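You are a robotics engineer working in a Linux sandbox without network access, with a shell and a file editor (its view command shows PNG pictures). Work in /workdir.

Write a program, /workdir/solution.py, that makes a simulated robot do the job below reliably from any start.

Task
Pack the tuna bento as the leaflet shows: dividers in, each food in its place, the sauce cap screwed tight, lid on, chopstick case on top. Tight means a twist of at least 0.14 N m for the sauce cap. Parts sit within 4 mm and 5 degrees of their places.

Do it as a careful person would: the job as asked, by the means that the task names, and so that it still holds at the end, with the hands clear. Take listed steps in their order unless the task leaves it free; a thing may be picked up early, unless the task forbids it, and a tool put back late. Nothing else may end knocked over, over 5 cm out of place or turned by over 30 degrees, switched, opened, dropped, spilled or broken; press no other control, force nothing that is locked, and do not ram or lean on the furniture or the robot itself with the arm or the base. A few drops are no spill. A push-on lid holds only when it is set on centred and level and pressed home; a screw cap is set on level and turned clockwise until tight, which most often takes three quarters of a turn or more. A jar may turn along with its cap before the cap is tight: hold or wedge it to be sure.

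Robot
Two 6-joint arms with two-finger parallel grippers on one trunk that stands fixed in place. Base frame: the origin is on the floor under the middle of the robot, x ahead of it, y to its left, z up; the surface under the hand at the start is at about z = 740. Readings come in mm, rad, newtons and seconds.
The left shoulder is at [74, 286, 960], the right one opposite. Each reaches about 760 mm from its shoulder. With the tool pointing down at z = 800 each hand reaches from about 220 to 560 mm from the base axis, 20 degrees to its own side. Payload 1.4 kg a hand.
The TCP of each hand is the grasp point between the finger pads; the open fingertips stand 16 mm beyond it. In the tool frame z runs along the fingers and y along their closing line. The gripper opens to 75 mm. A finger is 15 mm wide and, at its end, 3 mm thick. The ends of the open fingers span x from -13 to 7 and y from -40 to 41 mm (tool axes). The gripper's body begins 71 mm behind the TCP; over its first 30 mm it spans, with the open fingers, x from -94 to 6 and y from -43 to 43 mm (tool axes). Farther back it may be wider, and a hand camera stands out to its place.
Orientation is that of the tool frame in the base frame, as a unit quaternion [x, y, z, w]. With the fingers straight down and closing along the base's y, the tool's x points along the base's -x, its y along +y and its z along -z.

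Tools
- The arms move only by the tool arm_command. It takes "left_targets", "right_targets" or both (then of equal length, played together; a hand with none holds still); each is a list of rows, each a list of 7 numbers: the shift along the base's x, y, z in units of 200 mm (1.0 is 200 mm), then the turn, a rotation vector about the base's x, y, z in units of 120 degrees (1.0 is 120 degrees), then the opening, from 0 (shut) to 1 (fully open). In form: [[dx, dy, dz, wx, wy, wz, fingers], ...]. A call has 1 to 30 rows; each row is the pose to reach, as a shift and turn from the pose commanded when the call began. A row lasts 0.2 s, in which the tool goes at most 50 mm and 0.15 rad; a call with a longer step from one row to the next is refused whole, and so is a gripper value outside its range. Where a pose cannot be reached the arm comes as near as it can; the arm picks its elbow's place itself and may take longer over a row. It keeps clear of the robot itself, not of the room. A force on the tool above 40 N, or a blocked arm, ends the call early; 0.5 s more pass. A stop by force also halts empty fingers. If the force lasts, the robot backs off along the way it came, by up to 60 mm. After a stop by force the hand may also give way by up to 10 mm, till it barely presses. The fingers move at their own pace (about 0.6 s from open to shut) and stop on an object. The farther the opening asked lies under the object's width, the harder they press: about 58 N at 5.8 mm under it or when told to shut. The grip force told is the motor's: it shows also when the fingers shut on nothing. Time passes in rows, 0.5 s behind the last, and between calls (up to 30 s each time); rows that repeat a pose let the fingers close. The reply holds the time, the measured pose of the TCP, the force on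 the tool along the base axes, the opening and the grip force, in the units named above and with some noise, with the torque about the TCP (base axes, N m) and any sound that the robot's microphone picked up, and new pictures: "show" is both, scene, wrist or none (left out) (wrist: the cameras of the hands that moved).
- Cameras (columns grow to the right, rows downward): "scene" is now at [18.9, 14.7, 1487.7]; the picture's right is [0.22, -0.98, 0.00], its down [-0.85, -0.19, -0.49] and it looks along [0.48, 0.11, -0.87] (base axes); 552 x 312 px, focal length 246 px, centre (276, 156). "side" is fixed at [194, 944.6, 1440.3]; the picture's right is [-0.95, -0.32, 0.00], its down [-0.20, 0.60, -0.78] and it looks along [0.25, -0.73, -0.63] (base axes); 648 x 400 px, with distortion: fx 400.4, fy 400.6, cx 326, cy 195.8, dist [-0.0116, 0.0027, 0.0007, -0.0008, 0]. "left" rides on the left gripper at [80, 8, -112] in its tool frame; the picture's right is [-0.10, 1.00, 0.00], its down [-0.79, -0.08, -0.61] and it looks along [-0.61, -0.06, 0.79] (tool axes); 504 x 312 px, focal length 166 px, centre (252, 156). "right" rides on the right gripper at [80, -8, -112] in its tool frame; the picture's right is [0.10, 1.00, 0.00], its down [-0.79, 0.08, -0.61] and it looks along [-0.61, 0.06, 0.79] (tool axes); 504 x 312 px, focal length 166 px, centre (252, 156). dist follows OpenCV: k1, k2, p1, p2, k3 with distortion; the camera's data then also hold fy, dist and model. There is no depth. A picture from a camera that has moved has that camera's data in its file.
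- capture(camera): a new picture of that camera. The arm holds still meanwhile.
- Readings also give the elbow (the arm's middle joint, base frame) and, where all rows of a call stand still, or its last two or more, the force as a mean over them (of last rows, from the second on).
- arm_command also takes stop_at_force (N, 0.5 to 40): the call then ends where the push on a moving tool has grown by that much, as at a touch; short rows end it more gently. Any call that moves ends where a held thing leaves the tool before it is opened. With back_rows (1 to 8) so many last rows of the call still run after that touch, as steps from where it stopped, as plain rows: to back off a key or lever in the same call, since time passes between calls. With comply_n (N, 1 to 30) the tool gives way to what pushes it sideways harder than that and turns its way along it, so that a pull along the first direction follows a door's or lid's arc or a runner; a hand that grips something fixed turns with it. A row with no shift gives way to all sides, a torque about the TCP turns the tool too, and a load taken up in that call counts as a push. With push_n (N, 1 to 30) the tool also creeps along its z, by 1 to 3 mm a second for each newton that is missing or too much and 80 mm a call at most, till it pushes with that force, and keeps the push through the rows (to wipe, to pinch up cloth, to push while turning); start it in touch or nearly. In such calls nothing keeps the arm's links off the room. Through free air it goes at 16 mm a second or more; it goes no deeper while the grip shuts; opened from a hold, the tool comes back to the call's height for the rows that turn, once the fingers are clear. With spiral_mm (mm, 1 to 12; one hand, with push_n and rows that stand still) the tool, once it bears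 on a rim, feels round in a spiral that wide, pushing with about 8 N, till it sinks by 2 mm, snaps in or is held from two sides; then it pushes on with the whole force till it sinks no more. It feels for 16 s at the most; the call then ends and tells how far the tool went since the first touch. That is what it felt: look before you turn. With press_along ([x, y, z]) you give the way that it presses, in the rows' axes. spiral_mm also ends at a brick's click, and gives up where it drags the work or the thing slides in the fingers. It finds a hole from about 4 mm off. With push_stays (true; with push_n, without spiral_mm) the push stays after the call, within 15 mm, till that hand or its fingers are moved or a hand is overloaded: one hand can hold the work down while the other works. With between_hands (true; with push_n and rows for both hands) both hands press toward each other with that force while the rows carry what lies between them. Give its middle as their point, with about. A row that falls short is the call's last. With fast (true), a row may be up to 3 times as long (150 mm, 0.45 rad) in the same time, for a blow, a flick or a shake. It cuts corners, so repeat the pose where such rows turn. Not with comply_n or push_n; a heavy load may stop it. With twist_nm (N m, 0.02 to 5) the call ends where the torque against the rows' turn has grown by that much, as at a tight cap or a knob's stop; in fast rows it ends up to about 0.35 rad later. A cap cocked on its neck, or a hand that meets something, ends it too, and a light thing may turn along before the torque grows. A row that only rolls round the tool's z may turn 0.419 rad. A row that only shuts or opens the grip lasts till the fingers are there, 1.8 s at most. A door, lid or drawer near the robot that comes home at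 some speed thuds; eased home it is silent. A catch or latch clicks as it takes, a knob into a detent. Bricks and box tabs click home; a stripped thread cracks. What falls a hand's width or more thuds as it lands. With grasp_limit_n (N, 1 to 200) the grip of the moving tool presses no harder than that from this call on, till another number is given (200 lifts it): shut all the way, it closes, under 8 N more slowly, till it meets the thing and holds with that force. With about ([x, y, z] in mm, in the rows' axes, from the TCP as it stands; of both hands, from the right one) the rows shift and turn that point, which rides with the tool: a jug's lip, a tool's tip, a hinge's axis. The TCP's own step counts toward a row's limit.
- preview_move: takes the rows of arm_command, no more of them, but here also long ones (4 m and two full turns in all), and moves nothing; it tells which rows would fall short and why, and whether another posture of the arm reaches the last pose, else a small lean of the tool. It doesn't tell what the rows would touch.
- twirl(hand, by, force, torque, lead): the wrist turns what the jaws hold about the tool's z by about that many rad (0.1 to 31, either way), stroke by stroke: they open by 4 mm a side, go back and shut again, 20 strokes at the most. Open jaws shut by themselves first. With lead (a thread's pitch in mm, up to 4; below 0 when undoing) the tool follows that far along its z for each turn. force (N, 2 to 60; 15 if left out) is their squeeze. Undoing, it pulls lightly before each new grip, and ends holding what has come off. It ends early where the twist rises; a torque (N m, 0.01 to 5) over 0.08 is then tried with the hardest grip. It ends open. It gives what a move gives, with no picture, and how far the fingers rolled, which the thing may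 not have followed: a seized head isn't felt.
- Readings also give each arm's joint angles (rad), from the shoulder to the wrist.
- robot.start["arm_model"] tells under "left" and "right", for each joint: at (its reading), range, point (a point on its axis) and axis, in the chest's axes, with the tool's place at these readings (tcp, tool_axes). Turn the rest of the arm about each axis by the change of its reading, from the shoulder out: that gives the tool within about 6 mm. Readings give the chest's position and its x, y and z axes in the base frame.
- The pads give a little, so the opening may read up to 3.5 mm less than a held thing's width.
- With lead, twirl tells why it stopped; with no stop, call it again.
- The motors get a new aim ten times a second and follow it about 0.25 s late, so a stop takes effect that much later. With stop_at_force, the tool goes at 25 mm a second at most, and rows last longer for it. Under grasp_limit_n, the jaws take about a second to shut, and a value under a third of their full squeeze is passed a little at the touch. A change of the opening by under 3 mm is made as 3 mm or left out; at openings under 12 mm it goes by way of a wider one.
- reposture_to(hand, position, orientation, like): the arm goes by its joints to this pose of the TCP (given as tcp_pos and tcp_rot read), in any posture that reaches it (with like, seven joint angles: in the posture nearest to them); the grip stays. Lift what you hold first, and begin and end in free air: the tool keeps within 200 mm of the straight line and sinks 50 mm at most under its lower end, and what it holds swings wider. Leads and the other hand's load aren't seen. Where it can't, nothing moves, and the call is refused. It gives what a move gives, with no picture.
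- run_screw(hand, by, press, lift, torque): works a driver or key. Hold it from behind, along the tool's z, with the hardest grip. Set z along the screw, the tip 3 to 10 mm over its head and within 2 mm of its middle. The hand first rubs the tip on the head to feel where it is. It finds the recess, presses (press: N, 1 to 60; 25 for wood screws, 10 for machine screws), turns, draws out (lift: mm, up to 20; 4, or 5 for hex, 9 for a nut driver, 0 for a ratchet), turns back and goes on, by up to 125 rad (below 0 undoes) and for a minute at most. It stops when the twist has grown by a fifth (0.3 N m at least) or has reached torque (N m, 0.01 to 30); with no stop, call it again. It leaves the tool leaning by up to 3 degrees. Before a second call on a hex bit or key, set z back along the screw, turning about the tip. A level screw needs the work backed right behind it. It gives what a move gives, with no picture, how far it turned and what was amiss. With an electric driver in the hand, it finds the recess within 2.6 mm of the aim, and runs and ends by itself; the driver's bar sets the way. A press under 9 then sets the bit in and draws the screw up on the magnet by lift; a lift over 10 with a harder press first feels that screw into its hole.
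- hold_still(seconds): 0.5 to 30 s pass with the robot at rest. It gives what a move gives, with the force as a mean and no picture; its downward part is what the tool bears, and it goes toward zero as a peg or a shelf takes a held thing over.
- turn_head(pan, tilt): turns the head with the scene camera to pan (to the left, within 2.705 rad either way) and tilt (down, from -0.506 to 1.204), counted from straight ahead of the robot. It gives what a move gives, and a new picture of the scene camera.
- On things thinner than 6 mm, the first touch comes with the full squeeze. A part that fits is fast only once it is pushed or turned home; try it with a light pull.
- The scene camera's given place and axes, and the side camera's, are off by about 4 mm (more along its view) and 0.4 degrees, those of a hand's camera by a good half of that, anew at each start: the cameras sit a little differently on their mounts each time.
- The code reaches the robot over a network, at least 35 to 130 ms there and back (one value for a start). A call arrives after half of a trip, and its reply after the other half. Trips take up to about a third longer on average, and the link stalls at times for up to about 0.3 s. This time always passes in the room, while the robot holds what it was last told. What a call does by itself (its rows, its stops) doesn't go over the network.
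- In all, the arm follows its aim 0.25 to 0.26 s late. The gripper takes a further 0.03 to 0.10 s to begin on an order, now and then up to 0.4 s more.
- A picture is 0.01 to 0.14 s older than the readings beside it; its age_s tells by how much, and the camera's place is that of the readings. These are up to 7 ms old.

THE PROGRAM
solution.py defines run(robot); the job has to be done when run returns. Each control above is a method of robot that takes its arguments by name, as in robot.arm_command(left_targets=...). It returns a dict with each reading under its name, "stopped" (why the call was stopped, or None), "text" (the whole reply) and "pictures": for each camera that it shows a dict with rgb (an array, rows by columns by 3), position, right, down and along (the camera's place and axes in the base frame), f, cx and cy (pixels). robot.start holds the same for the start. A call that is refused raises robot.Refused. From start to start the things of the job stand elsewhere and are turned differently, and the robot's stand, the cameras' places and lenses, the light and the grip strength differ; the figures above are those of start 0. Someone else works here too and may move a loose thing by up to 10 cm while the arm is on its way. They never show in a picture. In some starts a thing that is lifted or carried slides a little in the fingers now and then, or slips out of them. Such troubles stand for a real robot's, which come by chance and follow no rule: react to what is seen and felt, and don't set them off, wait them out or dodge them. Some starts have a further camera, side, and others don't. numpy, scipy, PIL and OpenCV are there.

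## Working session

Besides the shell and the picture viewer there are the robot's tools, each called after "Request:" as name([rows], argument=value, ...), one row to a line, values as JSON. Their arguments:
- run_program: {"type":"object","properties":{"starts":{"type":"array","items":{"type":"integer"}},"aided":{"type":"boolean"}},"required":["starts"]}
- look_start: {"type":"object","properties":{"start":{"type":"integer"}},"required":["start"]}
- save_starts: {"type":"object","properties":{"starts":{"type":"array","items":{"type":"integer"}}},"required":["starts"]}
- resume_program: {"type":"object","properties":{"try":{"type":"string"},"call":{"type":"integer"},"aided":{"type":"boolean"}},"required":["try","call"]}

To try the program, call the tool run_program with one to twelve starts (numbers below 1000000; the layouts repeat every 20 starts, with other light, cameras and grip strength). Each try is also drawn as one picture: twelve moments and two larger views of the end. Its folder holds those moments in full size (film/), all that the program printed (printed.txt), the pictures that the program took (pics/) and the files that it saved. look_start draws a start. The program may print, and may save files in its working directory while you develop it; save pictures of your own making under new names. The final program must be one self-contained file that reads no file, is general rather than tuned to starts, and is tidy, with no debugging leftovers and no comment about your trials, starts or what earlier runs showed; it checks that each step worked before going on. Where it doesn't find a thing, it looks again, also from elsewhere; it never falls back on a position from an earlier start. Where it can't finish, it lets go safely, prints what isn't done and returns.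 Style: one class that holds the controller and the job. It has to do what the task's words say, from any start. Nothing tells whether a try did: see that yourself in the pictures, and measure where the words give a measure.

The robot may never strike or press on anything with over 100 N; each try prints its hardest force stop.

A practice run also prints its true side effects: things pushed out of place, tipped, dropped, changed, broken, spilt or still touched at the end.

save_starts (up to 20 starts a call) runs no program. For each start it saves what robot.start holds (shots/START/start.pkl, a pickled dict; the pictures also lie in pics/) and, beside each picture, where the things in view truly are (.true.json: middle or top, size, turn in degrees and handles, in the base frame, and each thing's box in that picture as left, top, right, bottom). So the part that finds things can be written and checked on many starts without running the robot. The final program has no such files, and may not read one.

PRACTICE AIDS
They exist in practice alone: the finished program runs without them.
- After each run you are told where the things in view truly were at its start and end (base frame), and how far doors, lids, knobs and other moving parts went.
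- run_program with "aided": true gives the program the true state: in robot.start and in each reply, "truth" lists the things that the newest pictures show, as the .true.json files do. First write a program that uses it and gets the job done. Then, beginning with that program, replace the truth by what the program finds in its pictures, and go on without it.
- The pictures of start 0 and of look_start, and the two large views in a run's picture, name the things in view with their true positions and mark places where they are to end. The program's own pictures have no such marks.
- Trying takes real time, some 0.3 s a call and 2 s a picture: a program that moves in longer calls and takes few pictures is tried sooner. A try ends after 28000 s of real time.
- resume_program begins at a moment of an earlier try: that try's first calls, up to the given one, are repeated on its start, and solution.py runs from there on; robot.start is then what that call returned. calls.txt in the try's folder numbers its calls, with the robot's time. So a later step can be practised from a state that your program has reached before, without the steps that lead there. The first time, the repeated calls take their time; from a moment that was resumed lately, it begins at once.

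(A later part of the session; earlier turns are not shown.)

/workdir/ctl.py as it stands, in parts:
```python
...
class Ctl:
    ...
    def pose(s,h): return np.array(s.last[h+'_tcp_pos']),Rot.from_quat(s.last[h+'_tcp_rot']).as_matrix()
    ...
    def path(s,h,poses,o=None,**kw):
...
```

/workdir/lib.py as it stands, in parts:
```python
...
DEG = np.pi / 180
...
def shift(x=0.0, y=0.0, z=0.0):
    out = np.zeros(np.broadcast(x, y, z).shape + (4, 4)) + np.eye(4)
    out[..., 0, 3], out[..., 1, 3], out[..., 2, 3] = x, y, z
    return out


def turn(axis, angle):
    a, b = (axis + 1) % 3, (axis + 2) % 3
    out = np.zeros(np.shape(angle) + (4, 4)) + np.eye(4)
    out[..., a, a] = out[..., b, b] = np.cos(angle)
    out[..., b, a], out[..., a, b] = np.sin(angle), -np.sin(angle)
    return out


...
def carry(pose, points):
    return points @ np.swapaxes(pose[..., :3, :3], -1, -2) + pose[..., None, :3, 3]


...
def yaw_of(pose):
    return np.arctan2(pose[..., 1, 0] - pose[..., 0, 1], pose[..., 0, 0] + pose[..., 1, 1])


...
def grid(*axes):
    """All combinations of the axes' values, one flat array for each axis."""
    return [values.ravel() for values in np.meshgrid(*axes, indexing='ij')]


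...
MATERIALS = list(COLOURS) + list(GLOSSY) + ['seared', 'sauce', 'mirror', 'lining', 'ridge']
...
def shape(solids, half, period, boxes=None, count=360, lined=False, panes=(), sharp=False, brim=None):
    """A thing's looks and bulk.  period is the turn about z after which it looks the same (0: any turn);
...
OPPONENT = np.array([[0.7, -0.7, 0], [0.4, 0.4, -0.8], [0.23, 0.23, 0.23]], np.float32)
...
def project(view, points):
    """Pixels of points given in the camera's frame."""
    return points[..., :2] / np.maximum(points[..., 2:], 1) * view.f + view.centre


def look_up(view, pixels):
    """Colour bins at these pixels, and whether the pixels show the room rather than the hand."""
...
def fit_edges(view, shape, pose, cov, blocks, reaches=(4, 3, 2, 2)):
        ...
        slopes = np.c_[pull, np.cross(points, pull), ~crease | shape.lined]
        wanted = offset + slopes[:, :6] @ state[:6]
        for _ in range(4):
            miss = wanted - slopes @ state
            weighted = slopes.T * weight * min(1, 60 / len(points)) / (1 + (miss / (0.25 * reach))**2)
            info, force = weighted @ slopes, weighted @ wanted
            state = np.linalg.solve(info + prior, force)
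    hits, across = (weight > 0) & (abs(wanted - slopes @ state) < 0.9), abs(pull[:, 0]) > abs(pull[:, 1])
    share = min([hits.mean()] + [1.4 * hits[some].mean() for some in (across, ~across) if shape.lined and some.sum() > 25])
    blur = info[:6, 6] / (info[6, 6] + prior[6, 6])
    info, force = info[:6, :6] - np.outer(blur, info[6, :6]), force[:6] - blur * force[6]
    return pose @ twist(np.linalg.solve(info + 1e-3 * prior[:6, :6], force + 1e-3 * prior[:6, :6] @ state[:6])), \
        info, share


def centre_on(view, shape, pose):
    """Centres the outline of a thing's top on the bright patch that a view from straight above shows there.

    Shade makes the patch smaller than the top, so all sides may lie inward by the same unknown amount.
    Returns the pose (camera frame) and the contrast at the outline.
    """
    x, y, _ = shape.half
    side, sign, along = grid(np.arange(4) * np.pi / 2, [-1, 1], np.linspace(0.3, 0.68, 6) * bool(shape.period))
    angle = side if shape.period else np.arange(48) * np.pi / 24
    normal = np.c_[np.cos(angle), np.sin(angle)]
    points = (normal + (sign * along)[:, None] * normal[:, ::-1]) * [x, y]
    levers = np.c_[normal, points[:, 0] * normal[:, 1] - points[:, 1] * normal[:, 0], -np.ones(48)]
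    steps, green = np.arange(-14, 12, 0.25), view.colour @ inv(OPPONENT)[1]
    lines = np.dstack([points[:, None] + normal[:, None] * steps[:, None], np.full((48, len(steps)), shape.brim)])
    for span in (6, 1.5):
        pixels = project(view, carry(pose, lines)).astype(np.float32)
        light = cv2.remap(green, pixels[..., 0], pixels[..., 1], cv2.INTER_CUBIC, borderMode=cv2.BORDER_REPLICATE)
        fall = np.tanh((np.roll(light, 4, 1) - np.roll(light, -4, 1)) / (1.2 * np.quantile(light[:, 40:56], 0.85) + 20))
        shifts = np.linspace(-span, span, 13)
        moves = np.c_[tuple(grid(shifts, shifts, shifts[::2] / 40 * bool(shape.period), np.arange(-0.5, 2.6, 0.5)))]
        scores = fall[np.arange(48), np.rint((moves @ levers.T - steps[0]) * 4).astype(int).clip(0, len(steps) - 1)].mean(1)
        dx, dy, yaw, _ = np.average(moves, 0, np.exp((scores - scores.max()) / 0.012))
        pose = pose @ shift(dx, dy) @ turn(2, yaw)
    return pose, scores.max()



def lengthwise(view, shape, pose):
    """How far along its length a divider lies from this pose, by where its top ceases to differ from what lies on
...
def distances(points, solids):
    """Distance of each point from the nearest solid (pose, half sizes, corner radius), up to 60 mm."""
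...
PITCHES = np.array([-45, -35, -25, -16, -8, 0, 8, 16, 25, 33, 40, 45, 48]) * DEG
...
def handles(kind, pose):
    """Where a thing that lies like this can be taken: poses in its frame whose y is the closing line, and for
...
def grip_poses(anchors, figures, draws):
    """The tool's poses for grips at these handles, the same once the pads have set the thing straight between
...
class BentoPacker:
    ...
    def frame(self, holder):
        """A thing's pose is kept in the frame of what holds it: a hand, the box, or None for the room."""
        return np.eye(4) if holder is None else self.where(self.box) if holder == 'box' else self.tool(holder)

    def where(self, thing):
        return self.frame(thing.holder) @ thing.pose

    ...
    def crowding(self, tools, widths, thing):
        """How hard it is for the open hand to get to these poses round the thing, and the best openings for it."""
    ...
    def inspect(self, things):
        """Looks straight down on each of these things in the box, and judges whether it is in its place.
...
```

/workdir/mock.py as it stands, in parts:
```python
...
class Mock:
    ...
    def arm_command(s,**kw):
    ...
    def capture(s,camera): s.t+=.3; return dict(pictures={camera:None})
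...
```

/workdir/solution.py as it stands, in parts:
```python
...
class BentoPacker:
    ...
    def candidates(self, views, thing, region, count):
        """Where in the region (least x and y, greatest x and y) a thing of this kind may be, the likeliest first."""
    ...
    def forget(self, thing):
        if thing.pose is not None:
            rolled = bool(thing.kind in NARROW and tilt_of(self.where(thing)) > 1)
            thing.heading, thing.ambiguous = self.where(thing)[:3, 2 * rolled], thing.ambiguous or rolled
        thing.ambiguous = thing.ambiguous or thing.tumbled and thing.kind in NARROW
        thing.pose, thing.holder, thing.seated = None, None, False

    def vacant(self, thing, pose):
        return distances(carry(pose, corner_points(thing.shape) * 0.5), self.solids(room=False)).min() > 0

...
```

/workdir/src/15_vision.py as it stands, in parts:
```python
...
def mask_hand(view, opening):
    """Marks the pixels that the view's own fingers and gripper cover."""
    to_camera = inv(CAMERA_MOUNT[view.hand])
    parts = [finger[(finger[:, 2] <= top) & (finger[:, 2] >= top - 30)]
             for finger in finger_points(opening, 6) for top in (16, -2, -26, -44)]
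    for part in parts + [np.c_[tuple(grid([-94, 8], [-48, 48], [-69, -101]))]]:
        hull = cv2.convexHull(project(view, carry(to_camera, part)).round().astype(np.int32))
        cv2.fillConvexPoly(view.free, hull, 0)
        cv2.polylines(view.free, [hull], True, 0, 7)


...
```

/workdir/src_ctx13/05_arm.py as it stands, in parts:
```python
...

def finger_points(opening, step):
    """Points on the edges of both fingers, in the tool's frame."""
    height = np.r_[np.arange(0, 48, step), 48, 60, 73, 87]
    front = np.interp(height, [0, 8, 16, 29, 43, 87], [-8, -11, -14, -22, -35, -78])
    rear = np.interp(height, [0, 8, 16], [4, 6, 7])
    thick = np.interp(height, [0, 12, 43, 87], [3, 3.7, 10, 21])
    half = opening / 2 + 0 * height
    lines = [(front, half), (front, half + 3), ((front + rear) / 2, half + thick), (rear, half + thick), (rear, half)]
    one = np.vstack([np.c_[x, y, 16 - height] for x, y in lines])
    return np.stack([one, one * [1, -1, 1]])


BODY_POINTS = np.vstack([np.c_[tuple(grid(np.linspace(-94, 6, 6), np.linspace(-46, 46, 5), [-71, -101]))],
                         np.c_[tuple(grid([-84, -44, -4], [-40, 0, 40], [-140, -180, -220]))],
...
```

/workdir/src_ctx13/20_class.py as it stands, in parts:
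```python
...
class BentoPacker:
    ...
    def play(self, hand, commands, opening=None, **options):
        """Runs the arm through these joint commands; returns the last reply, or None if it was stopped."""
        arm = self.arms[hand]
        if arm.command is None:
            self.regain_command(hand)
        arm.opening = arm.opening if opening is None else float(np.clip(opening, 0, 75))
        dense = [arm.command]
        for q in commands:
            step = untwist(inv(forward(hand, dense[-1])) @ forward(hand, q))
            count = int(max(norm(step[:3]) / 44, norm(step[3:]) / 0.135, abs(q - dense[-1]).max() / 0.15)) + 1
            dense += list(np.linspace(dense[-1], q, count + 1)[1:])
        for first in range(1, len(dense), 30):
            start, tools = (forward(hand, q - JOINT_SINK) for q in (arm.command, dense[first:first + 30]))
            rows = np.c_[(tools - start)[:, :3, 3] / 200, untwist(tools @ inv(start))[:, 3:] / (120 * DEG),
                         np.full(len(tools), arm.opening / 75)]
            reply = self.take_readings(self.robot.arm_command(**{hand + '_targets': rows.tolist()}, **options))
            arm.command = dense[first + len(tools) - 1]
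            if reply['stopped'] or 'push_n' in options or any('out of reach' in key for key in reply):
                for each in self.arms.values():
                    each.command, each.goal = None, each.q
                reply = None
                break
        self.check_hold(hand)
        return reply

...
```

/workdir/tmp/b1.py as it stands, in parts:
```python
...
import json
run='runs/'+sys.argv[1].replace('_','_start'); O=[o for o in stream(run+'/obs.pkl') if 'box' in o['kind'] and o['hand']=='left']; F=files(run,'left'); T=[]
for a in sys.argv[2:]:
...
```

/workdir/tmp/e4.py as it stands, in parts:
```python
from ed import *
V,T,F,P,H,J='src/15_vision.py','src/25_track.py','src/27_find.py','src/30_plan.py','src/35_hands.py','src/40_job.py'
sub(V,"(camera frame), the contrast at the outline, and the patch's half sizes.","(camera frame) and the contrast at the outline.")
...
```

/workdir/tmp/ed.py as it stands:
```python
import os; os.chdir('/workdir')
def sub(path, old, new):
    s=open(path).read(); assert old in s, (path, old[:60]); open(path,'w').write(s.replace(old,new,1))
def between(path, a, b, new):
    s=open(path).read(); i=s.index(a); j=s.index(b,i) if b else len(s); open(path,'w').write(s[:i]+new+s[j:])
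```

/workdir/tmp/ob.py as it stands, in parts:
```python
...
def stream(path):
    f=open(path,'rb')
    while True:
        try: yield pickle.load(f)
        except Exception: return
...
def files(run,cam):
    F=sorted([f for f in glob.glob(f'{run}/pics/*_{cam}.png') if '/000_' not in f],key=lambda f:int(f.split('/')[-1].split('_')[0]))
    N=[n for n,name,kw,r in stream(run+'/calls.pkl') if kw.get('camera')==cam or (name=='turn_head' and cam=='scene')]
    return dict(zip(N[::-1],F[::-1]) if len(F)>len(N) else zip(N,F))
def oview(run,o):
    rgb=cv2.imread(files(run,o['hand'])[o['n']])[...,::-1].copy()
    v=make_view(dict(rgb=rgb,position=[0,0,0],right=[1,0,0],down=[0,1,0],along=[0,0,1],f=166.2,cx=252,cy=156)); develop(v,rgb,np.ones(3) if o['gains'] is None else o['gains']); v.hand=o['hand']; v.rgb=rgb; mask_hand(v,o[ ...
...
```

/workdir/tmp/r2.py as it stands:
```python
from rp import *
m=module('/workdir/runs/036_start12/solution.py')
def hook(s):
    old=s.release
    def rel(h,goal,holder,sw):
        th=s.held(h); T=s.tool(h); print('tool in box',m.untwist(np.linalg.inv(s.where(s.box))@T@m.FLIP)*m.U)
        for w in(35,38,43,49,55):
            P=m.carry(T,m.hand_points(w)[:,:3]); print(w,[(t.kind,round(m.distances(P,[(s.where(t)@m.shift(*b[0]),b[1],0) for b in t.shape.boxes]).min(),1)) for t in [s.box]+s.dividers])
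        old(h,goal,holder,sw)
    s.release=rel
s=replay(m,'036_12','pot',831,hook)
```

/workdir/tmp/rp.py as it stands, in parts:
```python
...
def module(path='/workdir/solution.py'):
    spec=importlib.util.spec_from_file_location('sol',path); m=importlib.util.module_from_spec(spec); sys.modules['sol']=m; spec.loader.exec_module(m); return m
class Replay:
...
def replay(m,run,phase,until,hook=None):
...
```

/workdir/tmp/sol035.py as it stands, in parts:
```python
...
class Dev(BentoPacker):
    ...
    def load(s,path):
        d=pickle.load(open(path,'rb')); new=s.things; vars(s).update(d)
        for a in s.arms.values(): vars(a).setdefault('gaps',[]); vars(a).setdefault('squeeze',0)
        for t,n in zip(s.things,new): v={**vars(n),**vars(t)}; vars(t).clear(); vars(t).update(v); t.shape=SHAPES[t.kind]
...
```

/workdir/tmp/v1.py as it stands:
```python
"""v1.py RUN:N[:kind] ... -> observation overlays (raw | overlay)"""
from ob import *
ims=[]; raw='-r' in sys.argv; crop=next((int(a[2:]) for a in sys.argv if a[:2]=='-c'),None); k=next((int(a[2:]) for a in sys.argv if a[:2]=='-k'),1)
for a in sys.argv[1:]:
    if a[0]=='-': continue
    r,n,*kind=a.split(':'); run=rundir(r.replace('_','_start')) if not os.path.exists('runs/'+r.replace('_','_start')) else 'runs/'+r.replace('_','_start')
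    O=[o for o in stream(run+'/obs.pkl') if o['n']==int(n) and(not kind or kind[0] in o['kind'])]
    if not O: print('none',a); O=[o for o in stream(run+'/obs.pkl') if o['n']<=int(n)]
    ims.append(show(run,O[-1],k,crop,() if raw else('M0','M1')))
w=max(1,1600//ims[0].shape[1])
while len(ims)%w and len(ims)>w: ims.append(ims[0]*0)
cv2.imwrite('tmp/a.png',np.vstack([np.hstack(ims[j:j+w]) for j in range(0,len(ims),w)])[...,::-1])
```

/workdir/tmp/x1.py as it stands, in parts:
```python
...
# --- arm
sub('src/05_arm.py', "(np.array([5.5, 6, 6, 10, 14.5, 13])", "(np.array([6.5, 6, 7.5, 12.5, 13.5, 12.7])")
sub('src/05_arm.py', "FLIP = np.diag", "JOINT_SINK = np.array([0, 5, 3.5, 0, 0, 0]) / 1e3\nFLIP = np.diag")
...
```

View /workdir/tmp/a.png

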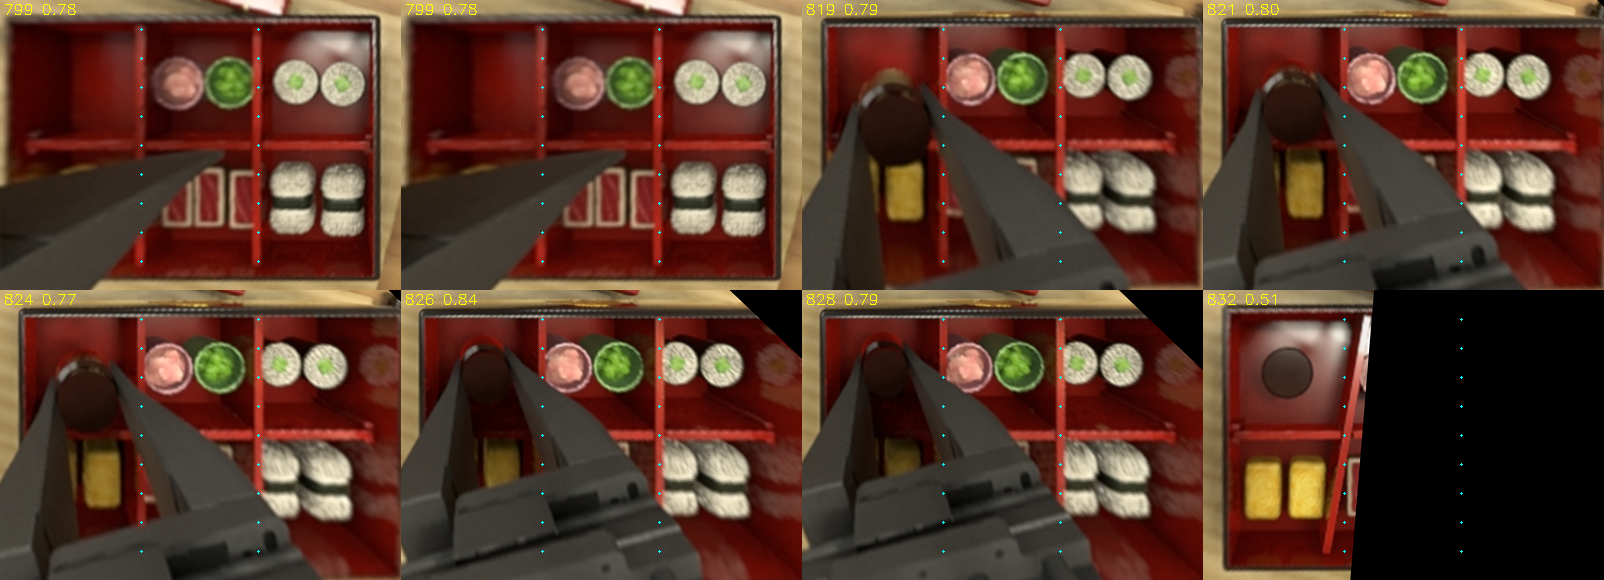

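```bash
cd /workdir; cat > tmp/c2.py <<'EOF'
from ob import *
np.set_printoptions(precision=2,suppress=True,linewidth=150)
run='runs/'+sys.argv[1].replace('_','_start')
for n,name,kw,r in stream(run+'/calls.pkl'):
    if int(sys.argv[2])<=n<=int(sys.argv[3]) and name!='capture':
        print(n,name,'t',r.get('t'),{k:v for k,v in kw.items() if 'targets' not in k})
        for h in('left','right'):
            if h+'_targets' in kw: R=np.array(kw[h+'_targets'])*[200,200,200,120,120,120,75]; print(h,R[::max(1,len(R)//7)],sep='\n')
EOF
python tmp/c2.py 036_12 827 831; sed -n '/def play/,/def slide/p' src/20_class.py
```

```text
827 arm_command t 1366.4 {}
left
[[ 0.   -0.85 -4.03 -0.06 -0.   -0.06  0.  ]
 [-0.13  0.33 -6.25 -0.02  0.    0.02  0.  ]
 [-0.13  0.33 -6.25 -0.02  0.    0.02  0.  ]
 [-0.13  0.33 -6.25 -0.02  0.    0.02  0.  ]]
829 arm_command t 1368.0 {}
left
[[ 0.   0.   0.  -0.   0.   0.  49.1]
 [ 0.   0.   0.  -0.   0.   0.  49.1]
 [ 0.   0.   0.  -0.   0.   0.  49.1]]
830 arm_command t 1370.2 {}
left
[[ 6.77  0.11 22.27  0.16 -1.71 -0.12 49.1 ]
 [12.2   0.08 44.84  0.33 -3.42 -0.24 49.1 ]
 [10.96  1.5  58.81  0.32 -3.37 -0.27 49.1 ]
 [ 9.96  2.64 70.07  0.31 -3.34 -0.29 49.1 ]
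 [ 9.2   3.49 78.63  0.31 -3.31 -0.31 49.1 ]
 [ 8.67  4.08 84.48  0.3  -3.29 -0.32 49.1 ]
 [ 8.67  4.08 84.48  0.3  -3.29 -0.32 49.1 ]
 [ 8.67  4.08 84.48  0.3  -3.29 -0.32 49.1 ]]
831 arm_command t 1375.0 {}
left
[[  -6.24   -5.39   -0.66   -0.04    0.49   -7.19   75.  ]
 [ -13.62  -14.28    3.2     0.18    0.59  -25.13   75.  ]
 [ -14.25  -22.44    9.69    0.51    0.41  -43.06   75.  ]
 [ -11.9   -31.41   16.64    0.83    0.66  -60.97   75.  ]
 [  -7.07  -42.38   24.04    1.12    1.4   -78.85   75.  ]
 [  -0.66  -56.28   31.78    1.37    2.67  -96.69   75.  ]
 [   2.62  -64.09   35.54    1.47    3.47 -105.12   75.  ]]
    def play(self, hand, commands, opening=None, **options):
        """Runs the arm through these joint commands; returns the last reply, or None if it was stopped."""
        arm = self.arms[hand]
        if arm.command is None:
            self.regain_command(hand)
        arm.opening = arm.opening if opening is None else float(np.clip(opening, 0, 75))
        dense = [arm.command]
        for q in commands:
            step = untwist(inv(forward(hand, dense[-1])) @ forward(hand, q))
            count = int(max(norm(step[:3]) / 44, norm(step[3:]) / 0.135, abs(q - dense[-1]).max() / 0.15)) + 1
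            dense += list(np.linspace(dense[-1], q, count + 1)[1:])
        for first in range(1, len(dense), 30):
            start, tools = (forward(hand, q - JOINT_SINK) for q in (arm.command, dense[first:first + 30]))
            rows = np.c_[(tools - start)[:, :3, 3] / 200, untwist(tools @ inv(start))[:, 3:] / (120 * DEG),
                         np.full(len(tools), arm.opening / 75)]
            reply = self.take_readings(self.robot.arm_command(**{hand + '_targets': rows.tolist()}, **options))
            arm.command = dense[first + len(tools) - 1]
            if reply['stopped'] or 'push_n' in options or any('out of reach' in key for key in reply):
                for each in self.arms.values():
                    each.command, each.goal = None, each.q
                reply = None
                break
        self.check_hold(hand)
        return reply

    def check_hold(self, hand):
        arm, thing = self.arms[hand], self.held(hand)
        if thing is not None and arm.width < arm.hold:
            pose = self.where(thing)
            self.assume(thing, shift(z=BOARD_Z + thing.shape.half[2] - pose[2, 3]) @ pose, np.eye(6))
            thing.doubtful = thing.tumbled = True
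            raise RuntimeError(f'the {thing.kind} slipped out of the fingers')

    def follow(self, hand, path, opening=None, rest=2, **options):
        """Follows a path of readings, each joint led by as much as friction holds it back."""
        arm = self.arms[hand]
        if arm.command is None:
            self.regain_command(hand)
        path = np.vstack([arm.goal, path])
        lag = friction_lag(hand, path)
        lead, commands = np.clip((arm.command - arm.goal) / lag[0], -1, 1), []
        for k in range(1, len(path)):
            lead = np.clip(lead + (path[k] - path[k - 1]) / 0.004, -1, 1)
            commands.append(path[k] + lead * lag[k])
        arm.goal = path[-1]
        return self.play(hand, commands + commands[-1:] * rest, opening, **options)

    def sweep(self, hand, way, pace):
        """A path by the joints through these angles, which slows down towards each of them."""
        path = [self.arms[hand].goal]
        for goal in way:
            start = path[-1]
            step = untwist(inv(forward(hand, start)) @ forward(hand, goal))
            count = max(norm(step[:3]) / 34, norm(step[3:]) / 0.11, abs(goal - start).max() / 0.11) / pace
            if count > 0.05:
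                share = np.r_[np.linspace(0, 1 - 0.4 / max(count, 1), int(count) + 2)[1:], 1]
                path += list(start + share[:, None] * (goal - start))
        return path[1:] + path[-1:]

    def miss(self, hand, target):
        return untwist(inv(self.tool(hand)) @ target)

    def settle(self, hand, target, tolerance, tries=6):
        """Works the tool up to this pose against the joints' friction, moving as few joints as will do."""
        arm, tolerance = self.arms[hand], np.array(tolerance)
        for _ in range(tries):
            miss = self.miss(hand, target) / tolerance
            if arm.command is None or abs(miss).max() < 1:
                break
            slopes = (untwist(inv(forward(hand, arm.q)) @ forward(hand, arm.q + 1e-5 * np.eye(6))) / tolerance).T * 1e5
            some = slopes * JOINT_CHOICES[:, None]
            ways = np.linalg.solve(np.swapaxes(some, 1, 2) @ some + 400 * np.eye(6), (miss @ some)[..., None])[..., 0]
            jolt = (JOINT_CHOICES * (norm(slopes, axis=0) * JOINT_JOLT[(ways > 0) * 1, np.arange(6)])**2).sum(1)
            way = ways[np.argmin(((ways @ slopes.T - miss)**2).sum(1) + 0.4 * jolt)]
            sign = np.sign(way)
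            lag = friction_lag(hand, arm.q)
            lead = np.clip(sign * (arm.command - arm.q) + np.maximum(0.002, 0.6 * abs(way)),
                           lag + arm.errors[12:18] * (1 - sign * arm.slack) + abs(way), 1.4 * lag + 0.012 + abs(way))
            self.play(hand, [np.where(sign, arm.q + sign * lead, arm.command)] * 3)
        self.relax(hand)

    def relax(self, hand):
        """Takes the strain off joints that stick far behind their command, lest they jump later."""
        arm = self.arms[hand]
        lag = friction_lag(hand, arm.q)
        if arm.command is not None and (abs(arm.command - arm.q) > 1.15 * lag).any():
            self.play(hand, [np.clip(arm.command, arm.q - 0.7 * lag, arm.q + 0.7 * lag)])
        arm.goal = arm.q
```

```bash
cd /workdir; sed -n '826,833p' runs/036_start12/calls.txt | cut -c1-120; python - <<'EOF'
import sys; sys.path.insert(0,'tmp')
from rp import *
C={c[0]:c for c in stream('runs/036_start12/calls.pkl')}
open('solution.py','w').write('CALLS=%r\n'%[C[n][2] for n in (829,830,831)]+'''
def run(robot):
    def show():
        r=robot.capture(camera='left'); print([(t['name'][:5],t['centre'],t['yaw']) for t in r['truth'] if 'short' in t['name'] or 'box' in t['name']], r['left_tcp_pos'])
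    show()
    for kw in CALLS: robot.arm_command(**kw); show()
''')
EOF
```

```text
826 1364.9 s capture
827 1366.4 s arm_command
828 1366.5 s capture
829 1368.0 s arm_command
830 1370.2 s arm_command
831 1375.0 s arm_command
832 1375.2 s capture
833 1382.7 s arm_command
```

Request:
resume_program(try="036_start12", call=828, aided=true)

```text
start 12: the program crashed; ended at 1367 s after 1 calls; force stops 0; side effects: bento pot is still touched; bento long is still touched; picture: runs/037_start12/film.png
truly, at the start (base frame, mm): bento box middle [570.0, 120.0, 777.0], turned -90.0 degrees; long divider middle [443.0, 120.0, 767.0], turned -90.0 degrees; bento lid middle [555.0, 468.0, 761.0], turned 12.0 degrees; short divider middle [405.0, 120.0, 767.0], turned -90.0 degrees; short divider middle [367.0, 120.0, 767.0], turned -90.0 degrees; rice ball middle [685.0, -145.0, 760.0], turned -133.0 degrees; omelette slice middle [597.0, -209.0, 761.0], turned 122.0 degrees; cucumber roll middle [325.0, 71.0, 757.0], turned 162.0 degrees; rice ball middle [686.0, -312.0, 754.0], turned -4.0 degrees; omelette slice middle [653.0, -246.0, 761.0], turned -180.0 degrees; cucumber roll middle [450.0, -139.0, 762.0], turned -90.0 degrees; seared tuna slice middle [356.0, -44.0, 758.0], turned -120.0 degrees; seared tuna slice middle [500.0, -194.0, 758.0], turned 51.0 degrees; seared tuna slice middle [507.0, -300.0, 758.0], turned 5.0 degrees; bean cup middle [452.0, -302.0, 763.0], turned -126.0 degrees; ginger cup middle [520.0, -86.0, 763.0], turned -64.0 degrees
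truly, at the end (base frame, mm): bento box middle [471.0, 406.0, 777.0], turned -76.0 degrees; long divider middle [472.0, 405.0, 777.0], turned -76.0 degrees; bento lid middle [418.0, 703.0, 751.0], turned 90.0 degrees; short divider middle [462.0, 444.0, 777.0], turned 14.0 degrees; short divider middle [482.0, 366.0, 777.0], turned 14.0 degrees; rice ball middle [490.0, 511.0, 774.0], turned -76.0 degrees; omelette slice middle [530.0, 353.0, 771.0], turned 104.0 degrees; cucumber roll middle [407.0, 490.0, 772.0], turned 134.0 degrees; rice ball middle [498.0, 475.0, 774.0], turned -76.0 degrees; omelette slice middle [538.0, 321.0, 771.0], turned 104.0 degrees; cucumber roll middle [414.0, 457.0, 772.0], turned -106.0 degrees; seared tuna slice middle [509.0, 440.0, 768.0], turned -76.0 degrees; seared tuna slice middle [520.0, 392.0, 768.0], turned -76.0 degrees; seared tuna slice middle [514.0, 415.0, 768.0], turned 104.0 degrees; bean cup middle [426.0, 413.0, 773.0], turned -6.0 degrees; ginger cup middle [436.0, 376.0, 773.0], turned -125.0 degrees
Traceback (most recent call last):
  File "solution.py", line 6, in run
    show()
    ~~~~^^
  File "solution.py", line 5, in show
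    r=robot.capture(camera='left'); print([(t['name'][:5],t['centre'],t['yaw']) for t in r['truth'] if 'short' in t['name'] or 'box' in t['name']], r['left_tcp_pos'])
                                                                                                                                                    ~^^^^^^^^^^^^^^^^
KeyError: 'left_tcp_pos'
```

```bash
cd /workdir; sed -i "s/, r\['left_tcp_pos'\])/)/" solution.py
```

```text
(no output)
```

Request:
resume_program(try="036_start12", call=828, aided=true)

```text
start 12: the program ran to its end; ended at 1375 s after 7 calls; force stops 0; side effects: none; picture: runs/038_start12/film.png
truly, at the start (base frame, mm): bento box middle [570.0, 120.0, 777.0], turned -90.0 degrees; long divider middle [443.0, 120.0, 767.0], turned -90.0 degrees; bento lid middle [555.0, 468.0, 761.0], turned 12.0 degrees; short divider middle [405.0, 120.0, 767.0], turned -90.0 degrees; short divider middle [367.0, 120.0, 767.0], turned -90.0 degrees; rice ball middle [685.0, -145.0, 760.0], turned -133.0 degrees; omelette slice middle [597.0, -209.0, 761.0], turned 122.0 degrees; cucumber roll middle [325.0, 71.0, 757.0], turned 162.0 degrees; rice ball middle [686.0, -312.0, 754.0], turned -4.0 degrees; omelette slice middle [653.0, -246.0, 761.0], turned -180.0 degrees; cucumber roll middle [450.0, -139.0, 762.0], turned -90.0 degrees; seared tuna slice middle [356.0, -44.0, 758.0], turned -120.0 degrees; seared tuna slice middle [500.0, -194.0, 758.0], turned 51.0 degrees; seared tuna slice middle [507.0, -300.0, 758.0], turned 5.0 degrees; bean cup middle [452.0, -302.0, 763.0], turned -126.0 degrees; ginger cup middle [520.0, -86.0, 763.0], turned -64.0 degrees
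truly, at the end (base frame, mm): bento box middle [471.0, 406.0, 777.0], turned -76.0 degrees; long divider middle [471.0, 406.0, 777.0], turned -75.0 degrees; bento lid middle [418.0, 703.0, 751.0], turned 90.0 degrees; short divider middle [461.0, 446.0, 777.0], turned 12.0 degrees; short divider middle [481.0, 367.0, 777.0], turned 5.0 degrees; rice ball middle [490.0, 511.0, 774.0], turned -76.0 degrees; omelette slice middle [530.0, 353.0, 771.0], turned 103.0 degrees; cucumber roll middle [407.0, 490.0, 772.0], turned 134.0 degrees; rice ball middle [498.0, 475.0, 774.0], turned -76.0 degrees; omelette slice middle [538.0, 321.0, 771.0], turned 104.0 degrees; cucumber roll middle [414.0, 457.0, 772.0], turned -106.0 degrees; seared tuna slice middle [509.0, 440.0, 768.0], turned -76.0 degrees; seared tuna slice middle [520.0, 392.0, 768.0], turned -76.0 degrees; seared tuna slice middle [514.0, 415.0, 768.0], turned 104.0 degrees; bean cup middle [425.0, 417.0, 773.0], turned -2.0 degrees; ginger cup middle [435.0, 384.0, 773.0], turned -125.0 degrees
[('bento', [471.0, 406.0, 777.0], -76.0), ('short', [462.0, 444.0, 777.0], 14.0), ('short', [482.0, 366.0, 777.0], 14.0)]
[('bento', [471.0, 406.0, 777.0], -76.0), ('short', [461.0, 446.0, 777.0], 12.0), ('short', [481.0, 367.0, 777.0], 5.0)]
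[('bento', [471.0, 406.0, 777.0], -76.0), ('short', [461.0, 446.0, 777.0], 12.0), ('short', [481.0, 367.0, 777.0], 5.0)]
[('bento', [471.0, 406.0, 777.0], -76.0), ('short', [461.0, 446.0, 777.0], 12.0), ('short', [481.0, 367.0, 777.0], 5.0)]
```

```bash
cd /workdir; cat >> tmp/r2.py <<'EOF'
EOF
python - <<'EOF'
import sys; sys.path.insert(0,'tmp')
from ed import *
sub('tmp/r2.py',"        old(h,goal,holder,sw)","""        for fb,tb in ((-78,21),(-70,21),(-78,26)):
          for w in(35,42,49):
            H=np.arange(0,60,1.); front=-8+(fb+8)*H/87; rear=np.interp(H,[0,8,16],[4,6,7]); thick=3+(tb-3)*H/87; half=w/2+0*H
            one=np.vstack([np.c_[x,y,16-H] for x,y in [(front,half),(front,half+3),((front+rear)/2,half+thick),(rear,half+thick),(rear,half)]]); P=m.carry(T,np.r_[one,one*[1,-1,1]])
            print(fb,tb,w,[(t.kind[:5],float(round(m.distances(P,[(s.where(t)@m.shift(*b[0]),b[1],0) for b in t.shape.boxes]).min(),1))) for t in [s.box]+s.dividers])
          Q=m.carry(np.linalg.inv(s.where(s.box)),P); print(Q[abs(Q[:,2]-16.5)<.45].round(1).tolist())
        old(h,goal,holder,sw)""")
EOF
python tmp/r2.py | tail -13
```

```text
-78 21 35 [('divid', 5.5), ('long ', 0.0), ('short', 60.0), ('short', 7.8)]
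-78 21 42 [('divid', 5.5), ('long ', -0.1), ('short', 60.0), ('short', 4.6)]
-78 21 49 [('divid', 4.1), ('long ', -0.8), ('short', 60.0), ('short', 1.4)]
[[-47.4, 14.0, 16.4], [-44.5, 14.8, 16.4], [-44.3, 37.4, 16.2], [-49.7, 55.9, 16.7], [-58.0, 53.6, 16.7], [-94.7, 1.4, 16.5], [-97.6, 0.6, 16.5], [-109.0, 20.1, 16.4], [-113.6, 38.8, 16.9], [-105.3, 41.0, 16.8]]
-70 21 35 [('divid', 5.5), ('long ', 2.3), ('short', 60.0), ('short', 8.2)]
-70 21 42 [('divid', 5.5), ('long ', 1.6), ('short', 60.0), ('short', 5.0)]
-70 21 49 [('divid', 4.1), ('long ', 1.0), ('short', 60.0), ('short', 1.8)]
[[-48.1, 16.8, 16.8], [-45.2, 17.6, 16.8], [-44.6, 38.6, 16.4], [-49.7, 55.9, 16.7], [-58.0, 53.6, 16.7], [-95.5, 4.2, 16.9], [-98.4, 3.4, 16.9], [-109.4, 21.4, 16.5], [-113.6, 38.8, 16.9], [-105.3, 41.0, 16.8]]
-78 26 35 [('divid', 5.5), ('long ', 0.0), ('short', 60.0), ('short', 6.1)]
-78 26 42 [('divid', 5.3), ('long ', -0.1), ('short', 60.0), ('short', 3.0)]
-78 26 49 [('divid', 2.0), ('long ', -0.8), ('short', 60.0), ('short', -0.0)]
[[-47.4, 14.0, 16.4], [-44.5, 14.8, 16.4], [-42.7, 37.8, 16.2], [-48.2, 56.3, 16.7], [-58.0, 53.6, 16.7], [-94.7, 1.4, 16.5], [-97.6, 0.6, 16.5], [-110.6, 19.7, 16.4], [-115.1, 38.4, 16.9], [-105.3, 41.0, 16.8]]
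[828] t=1366  release [ 0.   1.   3.9  0.2 -0.3 -0.1] width 35.1 
```

```bash
cd /workdir; python - <<'EOF'
import sys; sys.path.insert(0,'tmp')
from ed import *
between('src/05_arm.py','def finger_points','BODY_POINTS =','''def finger_points(opening, step, hull=True):
    """Points on the edges of both fingers, in the tool's frame.  They look hollowed, but touch like their hull."""
    height = np.r_[np.arange(0, 48, step), 48, 60, 73, 87]
    front = np.interp(height, *([0, 87], [-8, -78]) if hull else ([0, 8, 16, 29, 43, 87], [-8, -11, -14, -22, -35, -78]))
    thick = np.interp(height, *([0, 87], [3, 20]) if hull else ([0, 12, 43, 87], [3, 3.7, 10, 21]))
    rear, half = np.interp(height, [0, 8, 16], [4, 6, 7]), opening / 2 + 0 * height
    lines = [(front, half), (front, half + (thick if hull else 3)), ((front + rear) / 2, half + thick),
             (rear, half + thick), (rear, half)]
    one = np.vstack([np.c_[x, y, 16 - height] for x, y in lines])
    return np.stack([one, one * [1, -1, 1]])


''')
sub('src/15_vision.py','finger_points(opening, 6)','finger_points(opening, 6, False)')
EOF
./build.sh exp/j1.py; cat > tmp/r3.py <<'EOF'
from rp import *
m=module(); os.chdir('/workdir/tmp/rp'); s=m.Dev(Replay('/workdir/runs/036_start12',9)); s.load('/workdir/runs/036_start12/pot.state')
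B=s.where(s.box); old=m.finger_points
for th in s.packed:
    if not th.shape.small: continue
    th.pose=th.place; A,Fg=m.handles(th.kind,B@th.place); rows,pitch=m.grid(np.arange(len(A)),m.PITCHES[3:8]); P,H,c=m.grip_poses(A[rows],Fg[rows],np.c_[pitch,np.zeros((len(rows),4))]); out=[]
    for hull in(False,True):
        m.finger_points=lambda o,st,h=True:old(o,st,hull)
        cost,op=s.crowding(B@th.place@P,Fg[rows,0],th); tot=cost+c; k=np.argmin(tot)
        out.append('n %d best %.1f (crowd %.1f pitch %.0f heading %.0f depth %.1f slack %.0f)'%(np.isfinite(cost).sum(),tot[k],cost[k],pitch[k]*57.3,m.yaw_of(A[rows[k]])*57.3,Fg[rows[k],1],(op[k]-Fg[rows[k],0])/2))
    print(th.kind,th.place[:2,3],*out,sep=' | ')
EOF
python tmp/r3.py
```

```text
tuna | [ 24.5 -43. ] | n 13 best 0.9 (crowd 0.9 pitch 0 heading 0 depth 3.5 slack 4) | n 9 best 0.9 (crowd 0.9 pitch 0 heading 0 depth 3.5 slack 4)
tuna | [-24.5 -43. ] | n 13 best 0.9 (crowd 0.9 pitch 0 heading 180 depth 3.5 slack 4) | n 9 best 0.9 (crowd 0.9 pitch 0 heading 180 depth 3.5 slack 4)
tuna | [ -0. -43.] | n 30 best 0.5 (crowd 0.5 pitch 0 heading 180 depth 3.0 slack 4) | n 24 best 0.8 (crowd 0.8 pitch 0 heading 0 depth 3.5 slack 4)
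omelette | [-64. -43.] | n 26 best 0.6 (crowd 0.6 pitch 0 heading 0 depth 6.5 slack 4) | n 16 best 0.8 (crowd 0.5 pitch 0 heading 0 depth 3.0 slack 4)
omelette | [-98. -43.] | n 21 best 0.6 (crowd 0.6 pitch 0 heading 180 depth 6.5 slack 4) | n 16 best 0.6 (crowd 0.6 pitch 0 heading 180 depth 6.5 slack 4)
rice ball | [ 99. -43.] | n 20 best 0.9 (crowd 0.9 pitch 0 heading 0 depth 10.0 slack 4) | n 17 best 1.5 (crowd 1.5 pitch 0 heading 0 depth 10.0 slack 4)
rice ball | [ 63. -43.] | n 24 best 0.9 (crowd 0.9 pitch 0 heading 180 depth 10.0 slack 4) | n 20 best 1.5 (crowd 1.5 pitch 0 heading 180 depth 10.0 slack 4)
ginger cup | [-18.7  43. ] | n 53 best 0.3 (crowd 0.3 pitch 0 heading 180 depth 8.5 slack 10) | n 26 best 0.4 (crowd 0.4 pitch 0 heading 180 depth 8.5 slack 7)
bean cup | [18.8 43. ] | n 52 best 0.3 (crowd 0.3 pitch 0 heading 0 depth 8.5 slack 10) | n 26 best 0.4 (crowd 0.4 pitch 0 heading 0 depth 8.5 slack 7)
roll | [99. 43.] | n 46 best 0.2 (crowd 0.2 pitch 0 heading 0 depth 7.5 slack 10) | n 22 best 0.2 (crowd 0.2 pitch 0 heading 0 depth 7.5 slack 10)
roll | [63. 43.] | n 65 best 0.2 (crowd 0.2 pitch 0 heading 180 depth 7.5 slack 10) | n 37 best 0.2 (crowd 0.2 pitch 0 heading 180 depth 7.5 slack 10)
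pot | [-81.  43.] | n 290 best 0.4 (crowd 0.4 pitch 0 heading 180 depth 10.0 slack 7) | n 182 best 0.4 (crowd 0.4 pitch 0 heading 180 depth 10.0 slack 7)
```

```bash
cd /workdir; cat > tmp/r4.py <<'EOF'
from rp import *
m=module('/workdir/runs/036_start12/solution.py'); K=[]
def hook(s):
    old=s.identify
    def ident(views,things,region):
        del s.identify; m.Dev.save0(s,'/workdir/tmp/r4_%d'%len(K)); s.identify=ident; K.append((views,region)); return old(views,things,region)
    s.identify=ident
m.Dev.save0=m.Dev.save
s=replay(m,'036_12','cap',1093,hook); pickle.dump(K,open('/workdir/tmp/r4.views','wb')); print([[v.n for v in k[0]] for k in K])
EOF
python tmp/r4.py | tail -1; cat > tmp/r5.py <<'EOF'
from rp import *
m=module(); os.chdir('/workdir/tmp/rp'); K=pickle.load(open('/workdir/tmp/r4.views','rb'))
for k,(views,region) in enumerate(K):
    s=m.Dev(Replay('/workdir/runs/036_start12',9)); s.load('/workdir/tmp/r4_%d.state'%k); s.say=lambda *a:None; s.forget(s.box); old=s.rated; L=[]
    def rated(*a):
        e=old(*a); L.append(e); return e
    s.rated=rated; s.candidates(views,s.box,region,4)
    print(k,[v.n for v in views],*['%s y%.0f s%.2f o%.2f v%d'%(e.pose[:2,3].round(),m.yaw_of(e.pose)*57.3,e.share,e.outline,s.vacant(s.box,e.pose)) for e in L if e.outline],sep=' | ')
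EOF
python tmp/r5.py
```

```text
[[970, 972, 974], [1023, 1025], [1051, 1053], [1055, 1057], [1059, 1061], [1087, 1089], [1091, 1093]]
0 | [970, 972, 974] | [474. 406.] y103 s0.09 o0.58 v1 | [451. 434.] y17 s-0.11 o0.33 v1 | [444. 387.] y70 s-0.03 o0.31 v1 | [456. 370.] y11 s-0.18 o0.25 v1
1 | [1023, 1025] | [500. 370.] y133 s0.04 o0.24 v1 | [474. 409.] y98 s0.27 o0.37 v1 | [446. 388.] y153 s0.05 o0.25 v1 | [474. 398.] y102 s0.34 o0.54 v1
2 | [1051, 1053] | [486. 396.] y155 s0.12 o0.22 v1 | [467. 430.] y67 s0.17 o0.26 v1 | [470. 393.] y71 s0.17 o0.29 v1 | [446. 411.] y125 s0.14 o0.22 v1
3 | [1055, 1057] | [463. 415.] y62 s0.10 o0.26 v1 | [452. 458.] y112 s0.10 o0.32 v1 | [479. 441.] y55 s0.06 o0.27 v1 | [457. 411.] y114 s0.13 o0.31 v1
4 | [1059, 1061] | [445. 404.] y142 s0.12 o0.33 v0 | [469. 408.] y106 s0.34 o0.55 v1 | [442. 374.] y12 s0.07 o0.29 v1 | [482. 373.] y114 s0.17 o0.28 v1
5 | [1087, 1089] | [492. 411.] y159 s0.13 o0.25 v1 | [495. 389.] y122 s0.20 o0.30 v1 | [467. 392.] y50 s0.11 o0.28 v1 | [469. 427.] y68 s0.13 o0.27 v1
6 | [1091, 1093] | [448. 392.] y47 s0.24 o0.27 v1 | [456. 409.] y58 s0.33 o0.26 v1 | [426. 429.] y10 s0.16 o0.36 v0 | [431. 403.] y1 s0.07 o0.19 v0
```

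```bash
cd /workdir; grep -h 'divided box.*FAILED' runs/03[346]_*/log.txt | wc -l; for d in runs/036_*; do echo $d $(grep 'divided box.*FAILED' $d/log.txt | awk '{print $1,$7,$8}' | head -8); done; python tmp/v1.py "036_14:890:divided box" "036_14:1083:divided box" "036_12:968:divided box" "036_12:1025:divided box" -k1
```

```text
23
runs/036_start11
runs/036_start12 [968] 0.68 0.27 [968] 0.70 0.27 [1025] 0.52 0.38 [1025] 0.34 0.39 [1061] 0.43 0.37 [1061] 0.40 0.40 [1120] 0.18 0.46 [1120] 0.08 0.29
runs/036_start13
runs/036_start14 [890] 0.32 0.41 [890] 0.30 0.41 [1083] 0.21 0.41 [1083] 0.29 0.41
runs/036_start15
runs/036_start16
runs/036_start17
runs/036_start18
```

View /workdir/tmp/a.png

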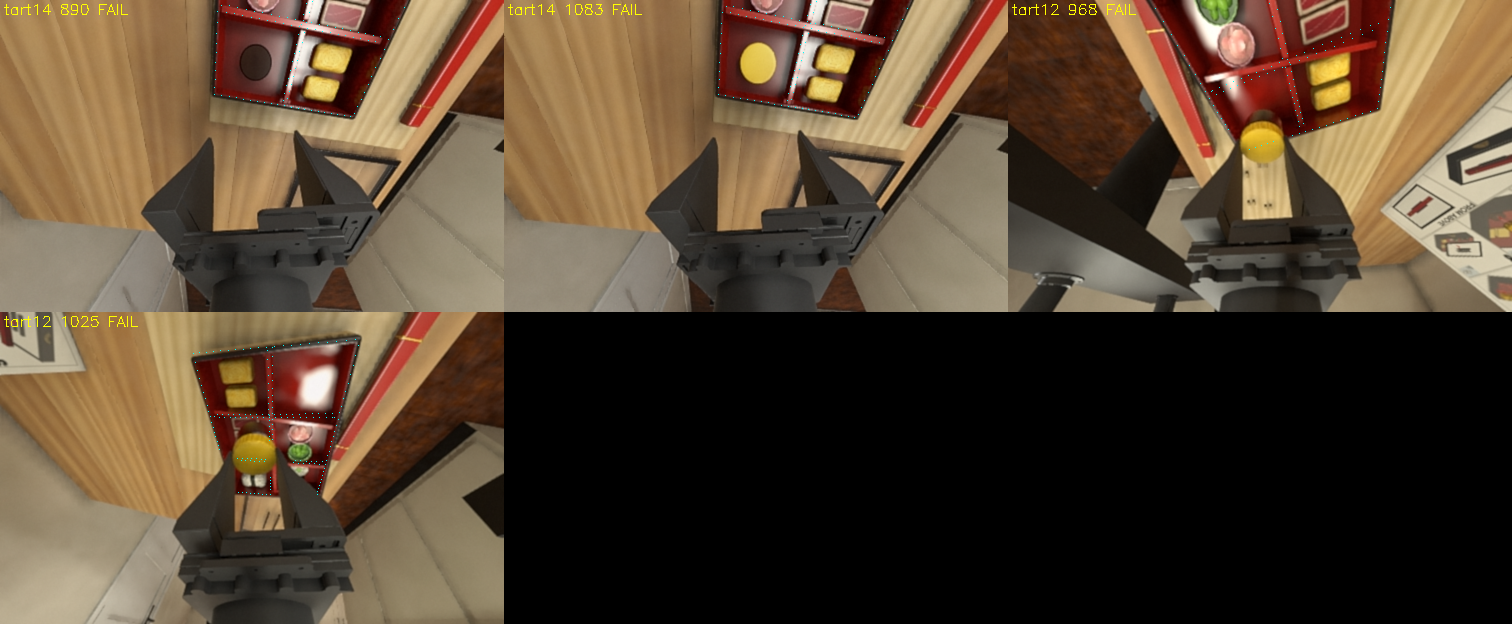

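```bash
cd /workdir; python - <<'EOF'
import sys; sys.path.insert(0,'tmp')
from ed import *
sub('src/15_vision.py',"""    share = min([hits.mean()] + [1.4 * hits[some].mean() for some in (across, ~across) if shape.lined and some.sum() > 25])
""","""    worth = np.where((materials == MATERIALS.index('ridge')).any(1), 0.35, 1)
    share = min([hits @ worth / worth.sum()] + [1.4 * hits[some] @ worth[some] / worth[some].sum()
                                                for some in (across, ~across) if shape.lined and some.sum() > 25])
""")
s=open('src/15_vision.py').read().replace("    return pose, scores.max()\n\n\n\n","    return pose, scores.max()\n\n\n").rstrip('\n')+'''


def swivel(view, pose):
    """By what angle a short divider is turned about its middle from this pose; 0 unless that shows clearly."""
    angle, aside = grid(np.arange(-16, 17) * DEG, [-1.5, 0, 1.5])
    lines = np.c_[tuple(grid(np.r_[-78:-12:3, 15:79:3], [-5, 0, 5], 17))]
    pixels = project(view, carry(pose @ shift(y=aside) @ turn(2, angle), lines)).astype(np.float32)
    seen = look_up(view, pixels)[1].reshape(len(angle), -1, 3).all(2)
    colour = cv2.remap(view.colour, pixels[..., 0], pixels[..., 1], cv2.INTER_LINEAR, borderMode=cv2.BORDER_REPLICATE)
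    light = np.log((colour @ inv(OPPONENT)[0]).clip(0) + 20).reshape(len(angle), -1, 3)
    scores = (np.tanh((light[..., 1] - light[..., ::2].max(2)) / 0.2).clip(0) * seen).sum(1) / seen.sum(1).clip(30)
    return angle[scores.argmax()] * (scores.max() > scores[abs(angle) < 1.5 * DEG].max() + 0.15)
'''+'\n\n'
open('src/15_vision.py','w').write(s)
EOF
./build.sh lib; cat > tmp/b2.py <<'EOF'
from ob import *
import lib,inspect
src=inspect.getsource(lib.swivel).replace("    return angle[","    return angle[scores.argmax()]/DEG,scores.max(),scores[abs(angle) < 1.5 * DEG].max(),seen.mean()\n    return angle["); exec(src,vars(lib))
for run in sorted(glob.glob('runs/036_*')):
    N=[int(l.split(']')[0][1:]) for l in open(run+'/log.txt') if ' SITS ' in l or ' OFF ' in l]; O={o['n']:o for o in stream(run+'/obs.pkl') if o['kind']=='divided box'}; R=[]
    for n in N+([866,883,968,1025] if run[-2:]=='12' else []):
        if n in O:
            v=oview(run,O[n]); R+=[(n,x)+lib.swivel(v,O[n]['M1']@shift(x)@turn(2,np.pi/2)) for x in(-40.2,40.2)]
    R=np.array(R); print(run[-2:],len(R),'score quantiles',np.quantile(R[R[:,5]>.6,3],[0,.1,.5]).round(2),['%d %d: %.0f %.2f/%.2f seen %.1f'%tuple(r) for r in R if r[3]>r[4]+.06])
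EOF
python tmp/b2.py
```

```text
11 72 score quantiles [0.41 0.65 0.85] ['787 40: -13 0.19/0.00 seen 0.2', '961 -40: -4 0.20/0.08 seen 0.2']
12 50 score quantiles [0.16 0.46 0.83] ['832 -40: -11 0.93/0.05 seen 0.8', '866 -40: -10 0.51/0.14 seen 1.0', '866 40: -4 0.44/0.28 seen 0.8', '883 -40: -10 0.48/0.11 seen 1.0', '883 40: -4 0.42/0.25 seen 0.8', '968 -40: -9 0.71/0.08 seen 1.0', '1025 -40: -12 0.35/0.15 seen 1.0', '1025 40: -6 0.16/0.00 seen 0.7']
13 68 score quantiles [0.59 0.85 0.96] []
14 90 score quantiles [0.35 0.65 0.89] ['803 40: -6 0.15/0.03 seen 0.2']
15 18 score quantiles [0.39 0.7  0.8 ] []
16 72 score quantiles [0.68 0.76 0.93] []
17 74 score quantiles [0.22 0.45 0.83] ['1282 -40: -4 0.23/0.10 seen 0.1', '1298 -40: -4 0.83/0.76 seen 0.6']
18 76 score quantiles [0.19 0.73 0.94] ['1023 -40: 6 0.30/0.00 seen 0.2']
```

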